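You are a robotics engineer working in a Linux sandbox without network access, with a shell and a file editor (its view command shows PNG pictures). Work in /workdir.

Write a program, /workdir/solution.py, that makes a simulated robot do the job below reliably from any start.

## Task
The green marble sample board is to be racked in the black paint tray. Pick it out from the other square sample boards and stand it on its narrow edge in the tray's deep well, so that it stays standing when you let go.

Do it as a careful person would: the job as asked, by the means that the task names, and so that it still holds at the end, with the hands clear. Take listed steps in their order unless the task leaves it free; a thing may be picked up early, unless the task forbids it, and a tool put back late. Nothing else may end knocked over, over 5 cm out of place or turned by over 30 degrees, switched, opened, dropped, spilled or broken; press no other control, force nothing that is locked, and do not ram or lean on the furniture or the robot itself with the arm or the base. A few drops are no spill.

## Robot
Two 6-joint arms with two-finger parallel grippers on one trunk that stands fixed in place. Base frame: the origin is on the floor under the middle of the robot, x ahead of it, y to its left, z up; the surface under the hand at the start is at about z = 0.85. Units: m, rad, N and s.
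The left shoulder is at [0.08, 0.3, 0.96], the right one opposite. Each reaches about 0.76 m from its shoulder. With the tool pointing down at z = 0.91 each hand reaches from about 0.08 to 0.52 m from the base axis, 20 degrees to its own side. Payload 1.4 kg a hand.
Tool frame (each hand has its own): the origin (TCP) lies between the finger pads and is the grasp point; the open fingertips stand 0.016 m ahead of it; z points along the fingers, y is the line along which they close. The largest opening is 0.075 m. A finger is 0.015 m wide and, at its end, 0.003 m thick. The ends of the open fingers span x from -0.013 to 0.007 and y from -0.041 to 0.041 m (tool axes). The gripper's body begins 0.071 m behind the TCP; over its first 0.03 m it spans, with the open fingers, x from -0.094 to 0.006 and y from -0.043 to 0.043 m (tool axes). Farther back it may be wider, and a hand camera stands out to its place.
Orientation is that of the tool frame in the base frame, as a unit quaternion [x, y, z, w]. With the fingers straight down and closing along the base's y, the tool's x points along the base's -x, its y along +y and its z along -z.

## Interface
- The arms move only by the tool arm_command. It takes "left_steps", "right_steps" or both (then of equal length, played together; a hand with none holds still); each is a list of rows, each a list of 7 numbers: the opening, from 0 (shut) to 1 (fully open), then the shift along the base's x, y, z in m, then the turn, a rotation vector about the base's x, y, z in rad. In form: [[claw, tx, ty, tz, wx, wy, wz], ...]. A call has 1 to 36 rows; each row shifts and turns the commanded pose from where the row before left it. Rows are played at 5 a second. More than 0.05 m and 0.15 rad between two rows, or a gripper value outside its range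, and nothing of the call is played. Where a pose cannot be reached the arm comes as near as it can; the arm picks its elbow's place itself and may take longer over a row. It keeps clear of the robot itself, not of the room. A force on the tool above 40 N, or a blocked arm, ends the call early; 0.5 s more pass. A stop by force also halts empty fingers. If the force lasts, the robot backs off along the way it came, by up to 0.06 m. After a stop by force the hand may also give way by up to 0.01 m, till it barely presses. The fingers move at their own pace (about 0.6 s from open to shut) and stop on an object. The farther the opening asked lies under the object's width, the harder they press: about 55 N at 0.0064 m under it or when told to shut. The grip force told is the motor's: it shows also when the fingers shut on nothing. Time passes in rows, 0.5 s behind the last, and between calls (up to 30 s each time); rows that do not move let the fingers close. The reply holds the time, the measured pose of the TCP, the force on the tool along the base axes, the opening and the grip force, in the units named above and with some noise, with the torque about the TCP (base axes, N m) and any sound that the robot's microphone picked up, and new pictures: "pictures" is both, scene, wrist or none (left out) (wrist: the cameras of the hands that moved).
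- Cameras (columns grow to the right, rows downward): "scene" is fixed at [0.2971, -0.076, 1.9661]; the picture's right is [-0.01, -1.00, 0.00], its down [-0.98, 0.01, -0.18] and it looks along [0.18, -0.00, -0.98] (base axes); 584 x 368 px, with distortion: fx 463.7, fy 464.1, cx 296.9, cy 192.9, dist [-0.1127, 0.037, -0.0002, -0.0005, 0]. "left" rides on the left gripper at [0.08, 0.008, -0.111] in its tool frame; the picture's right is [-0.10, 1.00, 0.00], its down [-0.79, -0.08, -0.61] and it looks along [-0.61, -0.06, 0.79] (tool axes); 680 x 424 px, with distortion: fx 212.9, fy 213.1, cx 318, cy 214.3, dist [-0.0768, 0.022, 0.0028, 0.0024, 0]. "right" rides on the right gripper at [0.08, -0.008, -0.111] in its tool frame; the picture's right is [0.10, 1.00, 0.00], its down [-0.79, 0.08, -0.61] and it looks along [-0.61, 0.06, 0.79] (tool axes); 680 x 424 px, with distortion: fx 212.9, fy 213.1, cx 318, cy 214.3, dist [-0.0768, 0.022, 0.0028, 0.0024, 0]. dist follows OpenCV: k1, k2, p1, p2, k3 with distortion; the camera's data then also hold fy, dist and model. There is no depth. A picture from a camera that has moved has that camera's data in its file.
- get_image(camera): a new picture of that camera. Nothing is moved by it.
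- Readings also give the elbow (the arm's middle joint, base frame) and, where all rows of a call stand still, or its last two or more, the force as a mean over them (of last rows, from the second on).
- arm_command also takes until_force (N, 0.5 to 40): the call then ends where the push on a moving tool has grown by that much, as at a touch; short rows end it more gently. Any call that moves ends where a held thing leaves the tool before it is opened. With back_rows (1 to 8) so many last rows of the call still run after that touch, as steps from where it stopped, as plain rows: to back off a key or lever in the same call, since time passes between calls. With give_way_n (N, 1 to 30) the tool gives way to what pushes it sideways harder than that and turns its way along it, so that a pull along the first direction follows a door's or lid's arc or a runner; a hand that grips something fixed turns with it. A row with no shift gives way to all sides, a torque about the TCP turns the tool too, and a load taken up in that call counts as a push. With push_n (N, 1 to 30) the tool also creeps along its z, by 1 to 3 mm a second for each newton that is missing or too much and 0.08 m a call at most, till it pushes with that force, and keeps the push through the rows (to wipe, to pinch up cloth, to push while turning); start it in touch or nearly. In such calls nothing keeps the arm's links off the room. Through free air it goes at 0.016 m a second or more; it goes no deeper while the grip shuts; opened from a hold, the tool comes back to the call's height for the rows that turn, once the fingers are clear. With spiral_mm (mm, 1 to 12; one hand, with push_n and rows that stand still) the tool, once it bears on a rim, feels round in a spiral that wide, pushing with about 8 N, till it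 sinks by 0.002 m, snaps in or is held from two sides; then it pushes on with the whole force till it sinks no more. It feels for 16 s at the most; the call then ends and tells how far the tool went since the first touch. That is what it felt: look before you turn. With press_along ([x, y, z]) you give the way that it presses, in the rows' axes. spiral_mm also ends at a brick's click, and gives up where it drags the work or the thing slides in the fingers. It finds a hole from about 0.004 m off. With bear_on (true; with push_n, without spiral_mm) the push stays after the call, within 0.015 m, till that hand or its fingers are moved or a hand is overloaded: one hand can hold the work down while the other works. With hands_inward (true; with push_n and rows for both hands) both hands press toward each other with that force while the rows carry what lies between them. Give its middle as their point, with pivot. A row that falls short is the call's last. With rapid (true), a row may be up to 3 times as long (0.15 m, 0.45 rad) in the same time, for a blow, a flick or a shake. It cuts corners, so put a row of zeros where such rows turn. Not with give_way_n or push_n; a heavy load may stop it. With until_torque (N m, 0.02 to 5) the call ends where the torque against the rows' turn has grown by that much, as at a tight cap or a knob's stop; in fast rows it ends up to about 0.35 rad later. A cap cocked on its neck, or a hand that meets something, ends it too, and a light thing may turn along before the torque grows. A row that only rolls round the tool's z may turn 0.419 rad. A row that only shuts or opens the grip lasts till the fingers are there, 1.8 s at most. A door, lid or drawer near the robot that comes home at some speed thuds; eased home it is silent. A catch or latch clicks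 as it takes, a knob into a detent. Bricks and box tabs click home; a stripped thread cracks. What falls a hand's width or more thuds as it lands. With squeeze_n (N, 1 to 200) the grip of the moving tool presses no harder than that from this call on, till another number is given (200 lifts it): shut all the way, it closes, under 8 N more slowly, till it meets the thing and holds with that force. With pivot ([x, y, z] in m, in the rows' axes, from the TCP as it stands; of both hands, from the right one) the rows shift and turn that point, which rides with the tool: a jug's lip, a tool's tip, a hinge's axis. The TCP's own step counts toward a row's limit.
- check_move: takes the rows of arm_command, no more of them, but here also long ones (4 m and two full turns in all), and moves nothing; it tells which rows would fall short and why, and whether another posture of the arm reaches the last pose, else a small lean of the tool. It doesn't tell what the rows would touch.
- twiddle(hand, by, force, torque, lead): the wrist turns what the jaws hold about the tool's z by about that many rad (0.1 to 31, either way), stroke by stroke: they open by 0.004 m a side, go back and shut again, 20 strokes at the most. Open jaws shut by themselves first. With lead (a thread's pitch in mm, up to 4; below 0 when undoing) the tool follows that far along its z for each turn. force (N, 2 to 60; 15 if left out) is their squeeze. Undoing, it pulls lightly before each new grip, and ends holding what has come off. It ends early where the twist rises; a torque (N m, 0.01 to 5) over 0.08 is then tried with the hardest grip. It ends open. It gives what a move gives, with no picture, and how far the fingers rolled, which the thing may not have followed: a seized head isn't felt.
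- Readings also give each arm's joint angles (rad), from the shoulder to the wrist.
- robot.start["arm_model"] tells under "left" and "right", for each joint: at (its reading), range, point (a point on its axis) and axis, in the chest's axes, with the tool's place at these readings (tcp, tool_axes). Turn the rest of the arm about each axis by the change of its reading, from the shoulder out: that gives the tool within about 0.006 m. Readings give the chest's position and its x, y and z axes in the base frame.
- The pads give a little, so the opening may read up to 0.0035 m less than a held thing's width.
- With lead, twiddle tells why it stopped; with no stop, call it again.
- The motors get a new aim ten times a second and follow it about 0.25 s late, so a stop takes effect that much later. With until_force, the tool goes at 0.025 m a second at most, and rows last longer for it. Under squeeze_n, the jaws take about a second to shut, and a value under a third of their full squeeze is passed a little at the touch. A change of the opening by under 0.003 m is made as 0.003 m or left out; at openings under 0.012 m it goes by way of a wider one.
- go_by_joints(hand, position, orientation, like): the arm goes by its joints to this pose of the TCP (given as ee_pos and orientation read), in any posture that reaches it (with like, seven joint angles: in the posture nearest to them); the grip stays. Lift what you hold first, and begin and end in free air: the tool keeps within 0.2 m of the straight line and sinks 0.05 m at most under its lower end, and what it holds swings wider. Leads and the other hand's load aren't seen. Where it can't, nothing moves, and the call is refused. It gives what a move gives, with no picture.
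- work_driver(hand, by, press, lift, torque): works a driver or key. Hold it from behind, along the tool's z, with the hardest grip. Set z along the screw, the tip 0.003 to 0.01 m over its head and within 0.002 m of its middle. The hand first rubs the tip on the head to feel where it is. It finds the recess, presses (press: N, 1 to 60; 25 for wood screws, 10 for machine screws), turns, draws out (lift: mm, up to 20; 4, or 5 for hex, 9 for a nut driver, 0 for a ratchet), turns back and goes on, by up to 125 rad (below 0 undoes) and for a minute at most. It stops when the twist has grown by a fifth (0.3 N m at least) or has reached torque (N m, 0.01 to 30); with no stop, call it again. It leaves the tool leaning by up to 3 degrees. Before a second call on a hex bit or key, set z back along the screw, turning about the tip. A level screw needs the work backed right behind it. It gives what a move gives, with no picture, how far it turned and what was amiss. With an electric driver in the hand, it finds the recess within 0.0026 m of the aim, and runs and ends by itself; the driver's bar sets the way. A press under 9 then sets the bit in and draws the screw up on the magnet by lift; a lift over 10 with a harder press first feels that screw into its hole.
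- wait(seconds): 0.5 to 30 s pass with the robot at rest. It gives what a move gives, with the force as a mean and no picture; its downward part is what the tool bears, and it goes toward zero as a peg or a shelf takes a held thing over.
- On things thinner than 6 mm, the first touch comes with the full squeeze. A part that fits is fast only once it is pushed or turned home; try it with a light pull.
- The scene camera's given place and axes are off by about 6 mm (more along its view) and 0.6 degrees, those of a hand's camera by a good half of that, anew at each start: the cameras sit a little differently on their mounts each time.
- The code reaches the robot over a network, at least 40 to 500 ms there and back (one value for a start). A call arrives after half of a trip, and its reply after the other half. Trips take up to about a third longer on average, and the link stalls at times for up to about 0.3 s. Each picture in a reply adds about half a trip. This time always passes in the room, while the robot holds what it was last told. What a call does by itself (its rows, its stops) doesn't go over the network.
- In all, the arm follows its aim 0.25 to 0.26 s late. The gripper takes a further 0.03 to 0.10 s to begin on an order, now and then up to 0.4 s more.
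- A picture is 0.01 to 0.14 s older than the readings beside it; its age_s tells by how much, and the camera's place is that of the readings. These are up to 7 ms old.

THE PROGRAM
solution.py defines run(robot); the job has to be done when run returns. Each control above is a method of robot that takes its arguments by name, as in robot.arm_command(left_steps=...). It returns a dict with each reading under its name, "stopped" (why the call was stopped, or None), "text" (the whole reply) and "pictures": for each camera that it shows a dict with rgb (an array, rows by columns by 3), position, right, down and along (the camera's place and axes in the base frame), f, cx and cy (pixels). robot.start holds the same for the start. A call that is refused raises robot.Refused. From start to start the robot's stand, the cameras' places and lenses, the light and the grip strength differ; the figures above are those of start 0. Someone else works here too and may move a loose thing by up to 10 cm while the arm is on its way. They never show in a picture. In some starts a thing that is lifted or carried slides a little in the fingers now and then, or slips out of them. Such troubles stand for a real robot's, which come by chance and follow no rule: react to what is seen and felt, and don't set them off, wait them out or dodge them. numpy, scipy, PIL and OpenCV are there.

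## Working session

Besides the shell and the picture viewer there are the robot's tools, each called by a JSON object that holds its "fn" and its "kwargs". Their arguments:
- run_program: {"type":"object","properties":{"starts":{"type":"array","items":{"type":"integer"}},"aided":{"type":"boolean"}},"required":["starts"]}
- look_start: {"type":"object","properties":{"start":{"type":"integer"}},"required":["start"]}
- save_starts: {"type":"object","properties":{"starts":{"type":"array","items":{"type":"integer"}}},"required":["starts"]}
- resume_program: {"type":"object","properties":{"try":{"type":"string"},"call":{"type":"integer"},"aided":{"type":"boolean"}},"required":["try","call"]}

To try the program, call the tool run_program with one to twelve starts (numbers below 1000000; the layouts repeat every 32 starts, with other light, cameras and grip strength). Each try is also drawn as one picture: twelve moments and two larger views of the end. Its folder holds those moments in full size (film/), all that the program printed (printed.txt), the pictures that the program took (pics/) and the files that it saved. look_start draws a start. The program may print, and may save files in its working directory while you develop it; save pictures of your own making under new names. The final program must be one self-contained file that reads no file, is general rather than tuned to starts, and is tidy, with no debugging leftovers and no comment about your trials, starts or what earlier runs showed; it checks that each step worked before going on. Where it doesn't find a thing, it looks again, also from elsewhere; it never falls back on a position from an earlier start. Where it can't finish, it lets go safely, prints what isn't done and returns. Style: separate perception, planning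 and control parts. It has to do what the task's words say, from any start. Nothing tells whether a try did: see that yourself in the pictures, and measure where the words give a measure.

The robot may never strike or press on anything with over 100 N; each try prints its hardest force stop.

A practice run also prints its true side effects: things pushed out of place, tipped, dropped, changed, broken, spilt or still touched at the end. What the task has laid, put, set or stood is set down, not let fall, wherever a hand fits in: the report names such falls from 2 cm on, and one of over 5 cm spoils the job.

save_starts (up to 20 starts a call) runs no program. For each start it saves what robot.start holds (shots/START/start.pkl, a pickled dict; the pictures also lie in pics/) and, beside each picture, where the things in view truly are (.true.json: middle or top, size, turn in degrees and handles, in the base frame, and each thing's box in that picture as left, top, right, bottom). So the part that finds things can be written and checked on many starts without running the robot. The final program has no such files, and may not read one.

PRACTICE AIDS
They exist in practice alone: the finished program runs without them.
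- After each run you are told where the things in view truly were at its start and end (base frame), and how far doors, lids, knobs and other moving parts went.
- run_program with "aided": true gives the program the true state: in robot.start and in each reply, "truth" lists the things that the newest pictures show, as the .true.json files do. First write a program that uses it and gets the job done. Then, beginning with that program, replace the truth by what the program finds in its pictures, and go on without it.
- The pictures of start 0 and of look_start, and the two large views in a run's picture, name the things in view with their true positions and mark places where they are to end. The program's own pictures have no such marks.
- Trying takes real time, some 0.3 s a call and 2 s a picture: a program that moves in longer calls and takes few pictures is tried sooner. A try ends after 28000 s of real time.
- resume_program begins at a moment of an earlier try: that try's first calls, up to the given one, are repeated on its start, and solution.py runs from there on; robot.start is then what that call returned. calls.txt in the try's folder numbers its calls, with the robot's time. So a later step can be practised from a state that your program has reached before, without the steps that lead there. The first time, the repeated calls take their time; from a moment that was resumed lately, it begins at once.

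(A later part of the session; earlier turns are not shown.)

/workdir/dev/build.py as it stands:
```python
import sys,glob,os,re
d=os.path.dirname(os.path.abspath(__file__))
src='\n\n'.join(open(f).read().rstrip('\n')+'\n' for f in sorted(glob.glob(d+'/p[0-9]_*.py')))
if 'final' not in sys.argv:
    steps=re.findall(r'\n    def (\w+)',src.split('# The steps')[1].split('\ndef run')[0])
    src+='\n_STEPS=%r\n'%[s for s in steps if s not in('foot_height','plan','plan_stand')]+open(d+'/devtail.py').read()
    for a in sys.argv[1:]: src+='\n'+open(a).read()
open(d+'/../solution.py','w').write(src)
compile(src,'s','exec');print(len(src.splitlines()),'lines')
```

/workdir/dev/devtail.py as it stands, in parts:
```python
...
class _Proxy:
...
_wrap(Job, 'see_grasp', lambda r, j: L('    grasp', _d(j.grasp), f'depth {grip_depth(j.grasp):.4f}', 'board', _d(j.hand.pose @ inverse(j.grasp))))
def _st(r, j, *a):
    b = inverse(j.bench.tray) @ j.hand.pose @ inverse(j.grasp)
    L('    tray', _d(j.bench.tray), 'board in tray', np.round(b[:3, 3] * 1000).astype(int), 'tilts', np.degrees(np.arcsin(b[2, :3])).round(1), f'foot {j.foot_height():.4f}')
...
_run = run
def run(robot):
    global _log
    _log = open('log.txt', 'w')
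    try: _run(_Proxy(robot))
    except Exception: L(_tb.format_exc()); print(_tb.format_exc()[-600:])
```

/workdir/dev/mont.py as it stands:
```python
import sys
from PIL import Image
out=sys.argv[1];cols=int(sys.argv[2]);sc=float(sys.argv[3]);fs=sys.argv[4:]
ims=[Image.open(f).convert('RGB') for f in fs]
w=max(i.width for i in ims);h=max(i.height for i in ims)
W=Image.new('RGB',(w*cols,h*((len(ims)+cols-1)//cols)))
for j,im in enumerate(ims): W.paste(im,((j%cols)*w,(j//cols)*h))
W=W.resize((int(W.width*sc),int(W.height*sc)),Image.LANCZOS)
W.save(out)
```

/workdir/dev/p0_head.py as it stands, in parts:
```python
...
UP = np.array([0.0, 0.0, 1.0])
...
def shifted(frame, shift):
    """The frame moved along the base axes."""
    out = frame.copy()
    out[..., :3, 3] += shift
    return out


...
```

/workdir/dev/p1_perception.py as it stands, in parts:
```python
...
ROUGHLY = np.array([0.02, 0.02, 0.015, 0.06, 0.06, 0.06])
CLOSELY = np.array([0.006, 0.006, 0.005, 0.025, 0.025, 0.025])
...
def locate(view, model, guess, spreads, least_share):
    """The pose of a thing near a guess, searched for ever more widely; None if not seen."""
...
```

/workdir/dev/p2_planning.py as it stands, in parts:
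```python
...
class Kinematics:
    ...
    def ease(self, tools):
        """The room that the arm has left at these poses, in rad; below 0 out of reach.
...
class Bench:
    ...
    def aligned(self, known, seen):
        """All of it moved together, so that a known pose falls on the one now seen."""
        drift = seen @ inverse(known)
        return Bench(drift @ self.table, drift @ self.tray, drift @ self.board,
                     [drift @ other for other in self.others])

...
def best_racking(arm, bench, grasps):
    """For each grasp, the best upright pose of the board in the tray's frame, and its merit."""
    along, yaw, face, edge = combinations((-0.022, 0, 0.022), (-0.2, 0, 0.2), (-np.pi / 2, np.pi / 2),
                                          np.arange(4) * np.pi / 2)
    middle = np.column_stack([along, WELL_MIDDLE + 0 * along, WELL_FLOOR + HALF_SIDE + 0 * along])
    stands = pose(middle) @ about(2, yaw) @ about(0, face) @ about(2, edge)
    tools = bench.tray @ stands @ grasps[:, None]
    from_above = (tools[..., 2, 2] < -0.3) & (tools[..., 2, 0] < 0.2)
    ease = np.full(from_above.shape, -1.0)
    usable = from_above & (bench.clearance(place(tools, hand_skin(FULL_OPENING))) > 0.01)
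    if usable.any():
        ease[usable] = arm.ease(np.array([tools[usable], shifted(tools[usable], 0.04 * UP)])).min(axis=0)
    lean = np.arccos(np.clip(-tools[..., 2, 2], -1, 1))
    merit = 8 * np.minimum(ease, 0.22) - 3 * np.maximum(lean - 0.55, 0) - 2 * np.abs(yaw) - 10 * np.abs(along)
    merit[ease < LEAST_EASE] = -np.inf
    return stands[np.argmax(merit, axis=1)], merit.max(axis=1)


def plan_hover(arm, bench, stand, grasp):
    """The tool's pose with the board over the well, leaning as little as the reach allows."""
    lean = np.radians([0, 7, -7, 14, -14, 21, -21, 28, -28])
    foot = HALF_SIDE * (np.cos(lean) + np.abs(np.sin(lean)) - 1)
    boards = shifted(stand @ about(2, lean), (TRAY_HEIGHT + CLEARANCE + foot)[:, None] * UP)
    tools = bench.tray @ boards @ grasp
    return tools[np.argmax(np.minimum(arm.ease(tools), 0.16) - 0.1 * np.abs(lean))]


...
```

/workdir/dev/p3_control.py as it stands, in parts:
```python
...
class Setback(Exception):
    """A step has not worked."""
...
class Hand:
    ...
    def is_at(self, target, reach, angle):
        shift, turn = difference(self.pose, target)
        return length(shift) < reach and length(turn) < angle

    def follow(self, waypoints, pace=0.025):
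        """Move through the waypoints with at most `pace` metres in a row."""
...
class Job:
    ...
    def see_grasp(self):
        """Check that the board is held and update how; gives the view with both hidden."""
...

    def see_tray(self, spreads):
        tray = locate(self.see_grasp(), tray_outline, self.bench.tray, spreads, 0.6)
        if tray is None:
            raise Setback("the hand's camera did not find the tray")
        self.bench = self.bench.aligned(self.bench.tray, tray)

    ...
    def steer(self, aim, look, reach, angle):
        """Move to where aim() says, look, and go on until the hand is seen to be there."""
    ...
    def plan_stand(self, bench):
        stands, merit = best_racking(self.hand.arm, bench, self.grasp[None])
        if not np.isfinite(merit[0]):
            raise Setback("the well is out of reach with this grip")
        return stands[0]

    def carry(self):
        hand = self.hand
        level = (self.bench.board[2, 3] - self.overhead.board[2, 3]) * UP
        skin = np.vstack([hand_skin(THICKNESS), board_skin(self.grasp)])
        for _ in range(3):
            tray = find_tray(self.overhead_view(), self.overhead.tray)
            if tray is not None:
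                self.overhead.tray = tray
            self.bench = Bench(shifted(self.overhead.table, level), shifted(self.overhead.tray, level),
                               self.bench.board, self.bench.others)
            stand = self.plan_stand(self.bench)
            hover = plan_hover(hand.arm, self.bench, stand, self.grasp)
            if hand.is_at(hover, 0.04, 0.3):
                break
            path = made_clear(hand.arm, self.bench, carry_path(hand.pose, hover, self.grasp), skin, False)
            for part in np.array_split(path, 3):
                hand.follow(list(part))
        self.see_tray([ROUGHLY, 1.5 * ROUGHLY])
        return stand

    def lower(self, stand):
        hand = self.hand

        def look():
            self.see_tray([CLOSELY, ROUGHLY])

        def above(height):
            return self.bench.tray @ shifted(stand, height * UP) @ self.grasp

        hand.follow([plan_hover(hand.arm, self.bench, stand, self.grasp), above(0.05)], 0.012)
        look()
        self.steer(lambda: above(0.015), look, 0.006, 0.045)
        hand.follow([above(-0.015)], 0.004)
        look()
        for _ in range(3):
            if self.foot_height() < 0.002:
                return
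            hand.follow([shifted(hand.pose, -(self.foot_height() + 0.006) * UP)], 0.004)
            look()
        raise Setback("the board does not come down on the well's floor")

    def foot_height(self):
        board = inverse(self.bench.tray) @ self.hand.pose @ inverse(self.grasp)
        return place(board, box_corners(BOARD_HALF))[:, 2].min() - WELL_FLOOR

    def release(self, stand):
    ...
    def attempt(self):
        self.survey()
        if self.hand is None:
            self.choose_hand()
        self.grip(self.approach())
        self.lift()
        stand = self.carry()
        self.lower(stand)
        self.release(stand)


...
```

```bash
cd /workdir; sed -n '/== carry/,$p' runs/012_start39/log.txt | grep -v "fit board\|get_im" | cut -c1-150 | tail -48; grep -h "fit tray" runs/012_*/log.txt | awk '{print $6}' | sort | uniq -c;  python3 dev/mont.py pics/a.png 2 1.0 $(ls runs/012_start39/pics/*right.png | tail -2)
```

```text
  #26 t36.9 r n12 cmd[-19 -93  74][ 29.2  21.7 -32.2] p[ 0.5151 -0.1644  1.0449] w0.0176 F[0.4, 0.8, -3.7] 
      T green [0.588, -0.135, 1.018] -127.0 43 [0.947, 1.09]
  #27 t39.9 r n12 cmd[ 12 -22  38][ 42.7  29.2 -39.5] p[ 0.5255 -0.188   1.108 ] w0.0176 F[3.6, 1.7, 0.0]  right hand out of reach, approached as far 
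      T green [0.591, -0.193, 1.057] 178.0 87 [0.975, 1.138]
    scene tray [ 611 -283  850]r[ 0.  -0.   0.2]
    grasp [-51 -58  -1]r[-82.2  45.1 -45.2] depth 0.0282 board [ 587 -196 1062]r[ 69.5  61.  -70.3]
    fit tray_ s0.02 share1.00 n88 e3 moved[-14 -25   2]r[-1.5 -0.3 -0.2]
    tray [ 597 -308  859]r[-1.5 -0.3 -0. ] board in tray [ -9 106 205] tilts [-84.6   4.1   3.5] foot 0.1206
== lower
  #30 t42.6 r n7 cmd[ -9 -18 -71][3.6 4.1 2.6] p[ 0.5151 -0.2069  1.0256] w0.0176 F[8.1, 2.0, 1.9] 
      T green [0.573, -0.207, 0.965] 179.0 89 [0.885, 1.044]
      T green [0.573, -0.208, 0.965] 179.0 89 [0.885, 1.044]
    grasp [-47 -60  -1]r[-83.8  41.1 -40.9] depth 0.0274 board [ 569 -211  972]r[ 65.1  72.  -75.6]
    fit tray_ s0.006 share0.94 n94 e4 moved[4 1 2]r[1.  0.  0.2]
    tray [ 601 -307  862]r[-0.5 -0.3  0.2] board in tray [-31  95 112] tilts [-83.1  -6.7   1.7] foot 0.0241
  #32 t44.1 r n3 cmd[  3  -1 -24][ 1.7 -6.7  1. ] p[ 0.5162 -0.2085  0.9998] w0.0176 F[6.4, 2.2, -0.8] 
      T green [0.579, -0.206, 0.945] -180.0 91 [0.867, 1.023]
  #33 t44.9 r n1 cmd[2 0 2][-0.2 -1.   0.1] p[ 0.5175 -0.2085  1.0014] w0.0176 F[8.4, 2.2, 0.2] 
      T green [0.581, -0.206, 0.948] -180.0 91 [0.868, 1.027]
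    grasp [-47 -61  -1]r[-83.9  41.1 -40.9] depth 0.0263 board [ 579 -209  954]r[ 69.1  68.7 -69.2]
    fit tray_ s0.006 share1.00 n86 e3 moved[-4  1 -2]r[-0.8 -0.1 -0. ]
    tray [ 597 -305  860]r[-1.3 -0.4  0.1] board in tray [-17  94  97] tilts [-89.1  -0.   -0.9] foot 0.0174
  #35 t46.1 r n1 cmd[-5  3 -3][-0.9 -0.   0.1] p[ 0.5137 -0.2086  0.9981] w0.0176 F[10.0, 1.8, -0.3] 
      T green [0.578, -0.209, 0.944] -180.0 91 [0.865, 1.023]
  #36 t46.9 r n1 cmd[-1  3  1][-0.2  0.1 -0. ] p[ 0.5129 -0.2049  0.9984] w0.0176 F[4.9, 0.5, -1.0] 
      T green [0.577, -0.205, 0.945] -179.0 91 [0.865, 1.024]
    grasp [-47 -60  -1]r[-83.8  40.9 -41. ] depth 0.0268 board [ 574 -206  952]r[ 68.2  68.3 -69. ]
    fit tray_ s0.006 share1.00 n87 e3 moved[0 3 0]r[-0.1 -0.   0.2]
    tray [ 596 -303  860]r[-1.3 -0.4  0.3] board in tray [-21  94  94] tilts [-89.8   0.1  -0.1] foot 0.0149
  #38 t49.4 r n8 cmd[  0   1 -30][-0.1  0.1 -0.3] p[ 0.5173 -0.2028  0.986 ] w0.0176 F[4.7, 1.1, 3.4] 
      T green [0.584, -0.204, 0.936] -180.0 90 [0.854, 1.018]
      T paint [0.603, -0.3, 0.882] -91.0 0 [0.85, 0.915]
      T green [0.584, -0.204, 0.936] -180.0 91 [0.854, 1.018]
    grasp [-47 -61  -1]r[-83.3  42.2 -42.3] depth 0.0263 board [ 581 -204  944]r[ 70.3  65.4 -66.2]
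    fit tray_ s0.006 share1.00 n85 e3 moved[ 2  0 -1]r[ 0.1  0.1 -0.6]
    tray [ 598 -302  859]r[-1.3 -0.3 -0.2] board in tray [-16  96  88] tilts [-85.9   4.1  -0.2] foot 0.0033
  #40 t50.9 r n3 cmd[ 0  0 -9][0. 0. 0.] p[ 0.5201 -0.2026  0.9858] w0.0176 F[3.3, 0.6, 4.1] 
      T green [0.588, -0.203, 0.938] -180.0 91 [0.854, 1.021]
      T paint [0.607, -0.3, 0.882] -91.0 0 [0.85, 0.915]
    grasp [-47 -60  -1]r[-82.9  43.3 -43.6] depth 0.0269 board [ 585 -204  948]r[ 72.   63.4 -63.7]
    fit tray_ s0.006 share0.93 n79 e3 moved[ 0  0 -1]r[-0.2  0.1 -0.7]
    tray [ 598 -302  858]r[-1.4 -0.3 -0.9] board in tray [-13  96  92] tilts [-82.6   7.3  -0.7] foot 0.0043
  #42 t52.5 r n3 cmd[  0   0 -10][0. 0. 0.] p[ 0.5245 -0.2022  0.9848] w0.0176 F[2.4, 0.3, 4.8] 
      T green [0.59, -0.203, 0.935] -180.0 91 [0.854, 1.017]
    grasp [-48 -59  -1]r[-83.8  40.7 -41. ] depth 0.0277 board [ 589 -204  944]r[ 71.6  64.3 -64.9]
    fit tray_ s0.006 share0.72 n61 e2 moved[ 0  0 -1]r[ 0.1  0.1 -0.1]
    fit tray_ s0.02 share0.72 n61 e2 moved[-1  0 -1]r[ 0.1  0.1 -0. ]
!! setback the hand's camera did not find the tray
      2 e2
     46 e3
      7 e4
```

View /workdir/pics/a.png

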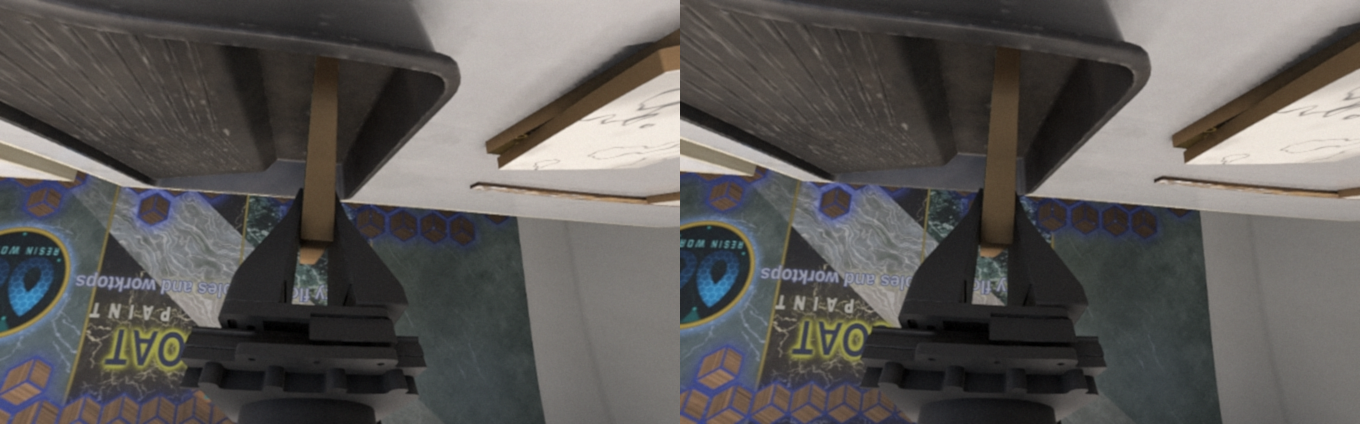

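```bash
cd /workdir/dev; python3 - <<'EOF'
s=open('p2_planning.py').read()
s=s.replace("merit = 8 * np.minimum(ease, 0.22) - 3 * np.maximum(lean - 0.55, 0) - 2 * np.abs(yaw) - 10 * np.abs(along)","merit = 8 * np.minimum(ease, 0.25) - 3 * np.maximum(lean - 0.55, 0) - 6 * np.abs(yaw) - 20 * np.abs(along)")
s=s.replace("np.minimum(arm.ease(tools), 0.16) - 0.1 * np.abs(lean)","np.minimum(arm.ease(tools), 0.3) - 0.3 * np.abs(lean)")
open('p2_planning.py','w').write(s)
s=open('p3_control.py').read()
i=s.index('    def lower');j=s.index('    def foot_height')
s=s[:i]+'''    def lower(self):
        hand = self.hand
        stand = self.plan_stand(self.bench)

        def look():
            self.see_tray([CLOSELY, ROUGHLY], needed=self.foot_height() > 0.025)

        def above(height):
            return self.bench.tray @ shifted(stand, height * UP) @ self.grasp

        hand.follow([plan_hover(hand.arm, self.bench, stand, self.grasp), above(0.055)], 0.012)
        look()
        self.steer(lambda: above(0.015), look, 0.006, 0.045)
        hand.follow([above(-0.012)], 0.004)
        for _ in range(3):
            look()
            if self.foot_height() < 0.004 and hand.is_at(above(0), 0.02, 0.05):
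                return stand
            hand.follow([above(-0.003)], 0.004)
        if self.foot_height() > 0.008:
            raise Setback("the board does not come down on the well's floor")
        return stand

'''+s[j:]
s=s.replace('''    def see_tray(self, spreads):
        tray = locate(self.see_grasp(), tray_outline, self.bench.tray, spreads, 0.6)
        if tray is None:
            raise Setback("the hand's camera did not find the tray")
        self.bench = self.bench.aligned(self.bench.tray, tray)''','''    def see_tray(self, spreads, needed=True):
        tray = locate(self.see_grasp(), tray_outline, self.bench.tray, spreads, 0.6)
        if tray is not None:
            self.bench = self.bench.aligned(self.bench.tray, tray)
        elif needed:
            raise Setback("the hand's camera did not find the tray")''')
s=s.replace('''        stand = self.carry()
        self.lower(stand)
        self.release(stand)''','''        self.carry()
        self.release(self.lower())''').replace('''        self.see_tray([ROUGHLY, 1.5 * ROUGHLY])
        return stand
''','''        self.see_tray([ROUGHLY, 1.5 * ROUGHLY])
''')
open('p3_control.py','w').write(s)
s=open('devtail.py').read()
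s=s.replace("def _st(r, j, *a):","def _st(r, j, *a, **k):").replace('''    try: _run(_Proxy(robot))
''','''    try:
        p = _Proxy(robot); _run(p)
        p.wait(seconds=1.5); p.get_image(camera='scene')
''')
open('devtail.py','w').write(s)
EOF
python3 build.py
```

```text
1105 lines
```

{"fn": "run_program", "kwargs": {"starts": [39,42,43,44,45,46,47,48,49,50,51,52], "aided": true}}

```text
start 39: the program ran to its end; ended at 42 s after 30 calls; force stops 0; side effects: sample green is still touched; picture: runs/013_start39/film.png
truly, at the start (base frame, m): green marble sample middle [0.51, 0.1, 0.895], turned -90.0 degrees; paint tray middle [0.6, -0.3, 0.882], turned -90.0 degrees; white marble sample middle [0.54, 0.1, 0.877], turned -75.0 degrees; black marble sample middle [0.55, 0.1, 0.859], turned -90.0 degrees; long stirring stick middle [0.77, 0.4, 0.854], turned -90.0 degrees; rough sample board middle [0.68, 0.59, 0.859], turned -90.0 degrees
truly, at the end (base frame, m): green marble sample middle [0.657, -0.175, 1.056], turned 177.0 degrees; paint tray middle [0.665, -0.286, 0.882], turned -90.0 degrees; white marble sample middle [0.561, 0.103, 0.877], turned -80.0 degrees; black marble sample middle [0.55, 0.1, 0.859], turned -90.0 degrees
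Not done: the hand's camera did not find the tray

start 42: the program ran to its end; ended at 59 s after 42 calls; force stops 0; side effects: none; picture: runs/013_start42/film.png
truly, at the start (base frame, m): green marble sample middle [0.46, 0.15, 0.895], turned -90.0 degrees; paint tray middle [0.55, -0.25, 0.882], turned -90.0 degrees; white marble sample middle [0.49, 0.15, 0.877], turned -75.0 degrees; black marble sample middle [0.5, 0.15, 0.859], turned -90.0 degrees; long stirring stick middle [0.72, 0.45, 0.854], turned -90.0 degrees; rough sample board middle [0.63, 0.64, 0.859], turned -90.0 degrees
truly, at the end (base frame, m): green marble sample middle [0.55, -0.154, 0.929], turned 180.0 degrees; paint tray middle [0.55, -0.25, 0.882], turned -90.0 degrees; white marble sample middle [0.49, 0.15, 0.877], turned -75.0 degrees; black marble sample middle [0.5, 0.15, 0.859], turned -90.0 degrees; rough sample board middle [0.63, 0.64, 0.859], turned -90.0 degrees

start 43: the program ran to its end; ended at 69 s after 40 calls; force stops 0; side effects: none; picture: runs/013_start43/film.png
truly, at the start (base frame, m): green marble sample middle [0.46, 0.1, 0.895], turned -90.0 degrees; paint tray middle [0.55, -0.3, 0.882], turned -90.0 degrees; white marble sample middle [0.49, 0.1, 0.877], turned -75.0 degrees; black marble sample middle [0.5, 0.1, 0.859], turned -90.0 degrees; long stirring stick middle [0.72, 0.4, 0.854], turned -90.0 degrees; rough sample board middle [0.63, 0.59, 0.859], turned -90.0 degrees
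truly, at the end (base frame, m): green marble sample middle [0.521, -0.134, 0.929], turned 180.0 degrees; paint tray middle [0.546, -0.228, 0.882], turned -90.0 degrees; white marble sample middle [0.49, 0.1, 0.877], turned -75.0 degrees; black marble sample middle [0.5, 0.1, 0.859], turned -90.0 degrees; rough sample board middle [0.63, 0.59, 0.859], turned -90.0 degrees

start 44: the program ran to its end; ended at 60 s after 40 calls; force stops 0; side effects: none; picture: runs/013_start44/film.png
truly, at the start (base frame, m): green marble sample middle [0.41, 0.1, 0.895], turned -90.0 degrees; paint tray middle [0.5, -0.3, 0.882], turned -90.0 degrees; white marble sample middle [0.44, 0.1, 0.877], turned -75.0 degrees; black marble sample middle [0.45, 0.1, 0.859], turned -90.0 degrees; long stirring stick middle [0.67, 0.4, 0.854], turned -90.0 degrees; rough sample board middle [0.58, 0.59, 0.859], turned -90.0 degrees
truly, at the end (base frame, m): green marble sample middle [0.493, -0.204, 0.929], turned -180.0 degrees; paint tray middle [0.5, -0.3, 0.882], turned -90.0 degrees; white marble sample middle [0.44, 0.1, 0.877], turned -75.0 degrees; rough sample board middle [0.58, 0.59, 0.859], turned -90.0 degrees; black marble sample middle [0.45, 0.1, 0.859], turned -90.0 degrees; long stirring stick middle [0.67, 0.4, 0.854], turned -90.0 degrees

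start 45: the program ran to its end; ended at 76 s after 39 calls; force stops 0; side effects: none; picture: runs/013_start45/film.png
truly, at the start (base frame, m): green marble sample middle [0.41, 0.15, 0.895], turned -90.0 degrees; paint tray middle [0.5, -0.25, 0.882], turned -90.0 degrees; white marble sample middle [0.44, 0.15, 0.877], turned -75.0 degrees; black marble sample middle [0.45, 0.15, 0.859], turned -90.0 degrees; long stirring stick middle [0.67, 0.45, 0.854], turned -90.0 degrees; rough sample board middle [0.58, 0.64, 0.859], turned -90.0 degrees
truly, at the end (base frame, m): green marble sample middle [0.496, -0.155, 0.929], turned 180.0 degrees; paint tray middle [0.5, -0.25, 0.882], turned -90.0 degrees; white marble sample middle [0.442, 0.15, 0.877], turned -74.0 degrees; black marble sample middle [0.45, 0.15, 0.859], turned -90.0 degrees; rough sample board middle [0.58, 0.64, 0.859], turned -90.0 degrees; long stirring stick middle [0.67, 0.45, 0.854], turned -90.0 degrees

start 46: the program ran to its end; ended at 67 s after 41 calls; force stops 0; side effects: none; picture: runs/013_start46/film.png
truly, at the start (base frame, m): green marble sample middle [0.46, 0.25, 0.895], turned -90.0 degrees; paint tray middle [0.55, -0.15, 0.882], turned -90.0 degrees; white marble sample middle [0.49, 0.25, 0.877], turned -75.0 degrees; black marble sample middle [0.5, 0.25, 0.859], turned -90.0 degrees
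truly, at the end (base frame, m): green marble sample middle [0.545, -0.053, 0.929], turned -180.0 degrees; paint tray middle [0.55, -0.15, 0.882], turned -90.0 degrees; white marble sample middle [0.49, 0.25, 0.877], turned -75.0 degrees; black marble sample middle [0.5, 0.25, 0.859], turned -90.0 degrees

start 47: the program ran to its end; ended at 57 s after 42 calls; force stops 0; side effects: none; picture: runs/013_start47/film.png
truly, at the start (base frame, m): green marble sample middle [0.46, 0.15, 0.895], turned -90.0 degrees; paint tray middle [0.55, -0.25, 0.882], turned -90.0 degrees; white marble sample middle [0.49, 0.15, 0.877], turned -75.0 degrees; black marble sample middle [0.5, 0.15, 0.859], turned -90.0 degrees; long stirring stick middle [0.72, 0.45, 0.854], turned -90.0 degrees; rough sample board middle [0.63, 0.64, 0.859], turned -90.0 degrees
truly, at the end (base frame, m): green marble sample middle [0.551, -0.151, 0.929], turned -179.0 degrees; paint tray middle [0.552, -0.25, 0.882], turned -90.0 degrees; white marble sample middle [0.49, 0.15, 0.877], turned -75.0 degrees; black marble sample middle [0.5, 0.15, 0.859], turned -90.0 degrees; rough sample board middle [0.63, 0.64, 0.859], turned -90.0 degrees

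start 48: the program ran to its end; ended at 60 s after 39 calls; force stops 0; side effects: none; picture: runs/013_start48/film.png
truly, at the start (base frame, m): green marble sample middle [0.46, 0.1, 0.895], turned -90.0 degrees; paint tray middle [0.55, -0.3, 0.882], turned -90.0 degrees; white marble sample middle [0.49, 0.1, 0.877], turned -75.0 degrees; black marble sample middle [0.5, 0.1, 0.859], turned -90.0 degrees; long stirring stick middle [0.72, 0.4, 0.854], turned -90.0 degrees; rough sample board middle [0.63, 0.59, 0.859], turned -90.0 degrees
truly, at the end (base frame, m): green marble sample middle [0.546, -0.205, 0.929], turned 180.0 degrees; paint tray middle [0.55, -0.3, 0.882], turned -90.0 degrees; white marble sample middle [0.491, 0.1, 0.877], turned -74.0 degrees; black marble sample middle [0.5, 0.1, 0.859], turned -90.0 degrees; rough sample board middle [0.63, 0.59, 0.859], turned -90.0 degrees

start 49: the program ran to its end; ended at 56 s after 39 calls; force stops 0; side effects: none; picture: runs/013_start49/film.png
truly, at the start (base frame, m): green marble sample middle [0.41, 0.1, 0.895], turned -90.0 degrees; paint tray middle [0.5, -0.3, 0.882], turned -90.0 degrees; white marble sample middle [0.44, 0.1, 0.877], turned -75.0 degrees; black marble sample middle [0.45, 0.1, 0.859], turned -90.0 degrees; long stirring stick middle [0.67, 0.4, 0.854], turned -90.0 degrees; rough sample board middle [0.58, 0.59, 0.859], turned -90.0 degrees
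truly, at the end (base frame, m): green marble sample middle [0.495, -0.206, 0.929], turned 180.0 degrees; paint tray middle [0.5, -0.3, 0.882], turned -90.0 degrees; white marble sample middle [0.44, 0.1, 0.877], turned -75.0 degrees; rough sample board middle [0.58, 0.59, 0.859], turned -90.0 degrees; black marble sample middle [0.45, 0.1, 0.859], turned -90.0 degrees; long stirring stick middle [0.67, 0.4, 0.854], turned -90.0 degrees

start 50: the program ran to its end; ended at 74 s after 45 calls; force stops 0; side effects: none; picture: runs/013_start50/film.png
truly, at the start (base frame, m): green marble sample middle [0.41, 0.15, 0.895], turned -90.0 degrees; paint tray middle [0.5, -0.25, 0.882], turned -90.0 degrees; white marble sample middle [0.44, 0.15, 0.877], turned -75.0 degrees; black marble sample middle [0.45, 0.15, 0.859], turned -90.0 degrees; long stirring stick middle [0.67, 0.45, 0.854], turned -90.0 degrees; rough sample board middle [0.58, 0.64, 0.859], turned -90.0 degrees
truly, at the end (base frame, m): green marble sample middle [0.501, -0.151, 0.929], turned 180.0 degrees; paint tray middle [0.5, -0.25, 0.882], turned -90.0 degrees; white marble sample middle [0.44, 0.15, 0.877], turned -75.0 degrees; black marble sample middle [0.45, 0.15, 0.859], turned -90.0 degrees; rough sample board middle [0.58, 0.64, 0.859], turned -90.0 degrees; long stirring stick middle [0.67, 0.45, 0.854], turned -90.0 degrees

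start 51: the program ran to its end; ended at 66 s after 40 calls; force stops 0; side effects: none; picture: runs/013_start51/film.png
truly, at the start (base frame, m): green marble sample middle [0.46, 0.15, 0.895], turned -90.0 degrees; paint tray middle [0.55, -0.25, 0.882], turned -90.0 degrees; white marble sample middle [0.49, 0.15, 0.877], turned -75.0 degrees; black marble sample middle [0.5, 0.15, 0.859], turned -90.0 degrees; long stirring stick middle [0.72, 0.45, 0.854], turned -90.0 degrees; rough sample board middle [0.63, 0.64, 0.859], turned -90.0 degrees
truly, at the end (base frame, m): green marble sample middle [0.547, -0.155, 0.929], turned 179.0 degrees; paint tray middle [0.55, -0.25, 0.882], turned -90.0 degrees; white marble sample middle [0.491, 0.15, 0.877], turned -75.0 degrees; black marble sample middle [0.5, 0.15, 0.859], turned -90.0 degrees; rough sample board middle [0.63, 0.64, 0.859], turned -90.0 degrees

start 52: the program ran to its end; ended at 57 s after 41 calls; force stops 0; side effects: none; picture: runs/013_start52/film.png
truly, at the start (base frame, m): green marble sample middle [0.46, 0.1, 0.895], turned -90.0 degrees; paint tray middle [0.55, -0.3, 0.882], turned -90.0 degrees; white marble sample middle [0.49, 0.1, 0.877], turned -75.0 degrees; black marble sample middle [0.5, 0.1, 0.859], turned -90.0 degrees; long stirring stick middle [0.72, 0.4, 0.854], turned -90.0 degrees; rough sample board middle [0.63, 0.59, 0.859], turned -90.0 degrees
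truly, at the end (base frame, m): green marble sample middle [0.547, -0.206, 0.929], turned -180.0 degrees; paint tray middle [0.55, -0.3, 0.882], turned -90.0 degrees; white marble sample middle [0.49, 0.1, 0.877], turned -75.0 degrees; black marble sample middle [0.5, 0.1, 0.859], turned -90.0 degrees; rough sample board middle [0.63, 0.59, 0.859], turned -90.0 degrees
```

```bash
cd /workdir; python3 dev/summ.py 013
```

```text
013_start39 tips [[-40,15,26],[-50,6,-26]] depth [28, 33] minshare 0.34 approach#6:paint moved [65, 14, 0] yaw-90.0 grip#16:white moved [15, 2, 0] yaw-79.0 carry#28:!! setback the hand's camera did not find the tray
013_start42 tips [[-31,-44,31],[-42,-50,-21]] depth [29, 29, 29, 28, 26] minshare 0.79
013_start43 tips [[-28,-46,33],[-40,-50,-20]] depth [25, 27, 28, 26, 25] minshare 0.81 approach#6:paint moved [-4, 72, 0] yaw-90.0
013_start44 tips [[-33,-45,32],[-45,-49,-20]] depth [26, 25, 25, 25, 26] minshare 0.71
013_start45 tips [[-29,-45,31],[-42,-49,-21]] depth [27, 27, 27, 27, 27] minshare 0.66
013_start46 tips [[-33,-41,31],[-44,-47,-21]] depth [29, 28, 26, 26, 27] minshare 0.85
013_start47 tips [[-31,-44,32],[-42,-50,-21]] depth [30, 21, 19, 19, 19, 18] minshare 0.64
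013_start48 tips [[-33,-44,31],[-44,-49,-22]] depth [29, 24, 24, 24, 24] minshare 0.44
013_start49 tips [[-29,-42,33],[-40,-46,-19]] depth [30, 31, 30, 29, 29] minshare 0.76
013_start50 tips [[-32,-45,32],[-44,-48,-20]] depth [27, 27, 27, 27, 26] minshare 0.72
013_start51 tips [[-33,-44,32],[-43,-50,-20]] depth [29, 28, 25, 25, 24] minshare 0.82
013_start52 tips [[-39,-15,31],[-50,-22,-22]] depth [30, 30, 30, 28, 29] minshare 0.87
```

```bash
cd /workdir; grep -h "pick \|sup \[" runs/013_start39/log.txt runs/013_start52/log.txt | cut -c1-200; grep "fit tray\|scene tray" runs/013_start39/log.txt;  python3 dev/mont.py pics/a.png 2 0.9 $(ls runs/013_start39/pics/*right.png | sed -n '2,3p;$p') $(ls runs/013_start52/pics/*right.png | sed -n '3p')
```

```text
    pick ('[-38 -31   9]r[-92.3  53.3 -42.4]', np.float64(0.044))
    board [508  96 905]r[ 0.1 -1.1 -0.3] tips [[-89, 2, 107], [-107, -8, 57]] sup ['[ 51 -15 -18]r[-0.  -0.   0.3]', '[ 40   0 -36]r[-0.  -0.   0.2]']
    pick ('[-39 -32   9]r[-95.6  44.6 -35.5]', np.float64(0.040999999999999995))
    board [510  95 903]r[ 0.4 -1.1 -0.7] tips [[-107, -15, 55], [-116, -23, 2]] sup ['[ 44 -58 -18]r[ 0.  -0.  20.3]', '[ 40   0 -36]r[ 0.  -0.   0.2]']
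    pick ('[-36   4   9]r[-95.6  44.6 -35.5]', np.float64(0.044))
    pick ('[-38 -31   9]r[-92.3  53.3 -42.4]', np.float64(0.044))
    board [459 104 905]r[-1.8 -1.9  0.8] tips [[-90, -23, 109], [-109, -30, 59]] sup ['[ 32  -2 -18]r[-0.   0.  12.6]', '[ 43   3 -36]r[-0.  0.  0.]']
    pick ('[-53 -31   9]r[-92.3  53.3 -42.4]', np.float64(0.028999999999999984))
    board [456 105 904]r[-1.7 -1.8  0.5] tips [[-102, -21, 51], [-112, -27, -1]] sup ['[ 31  -2 -18]r[ 0.   0.  13.7]', '[ 41   1 -36]r[0.  0.  0.1]']
    pick ('[-56 -31   9]r[-92.3  53.3 -42.4]', np.float64(0.02599999999999998))
    scene tray [ 611 -283  850]r[ 0.  -0.   0.1]
    scene tray [ 676 -269  850]r[ 0.  -0.   0.2]
    scene tray [ 676 -269  850]r[ 0.  -0.   0.2]
    scene tray None
    fit tray_ s0.02 share1.00 n36 e1 moved[-17 -24  -1]r[-1.5 -0.1 -1.1]
    fit tray_ s0.03 share1.00 n36 e1 moved[-17 -24  -1]r[-1.4 -0.1 -1.1]
```

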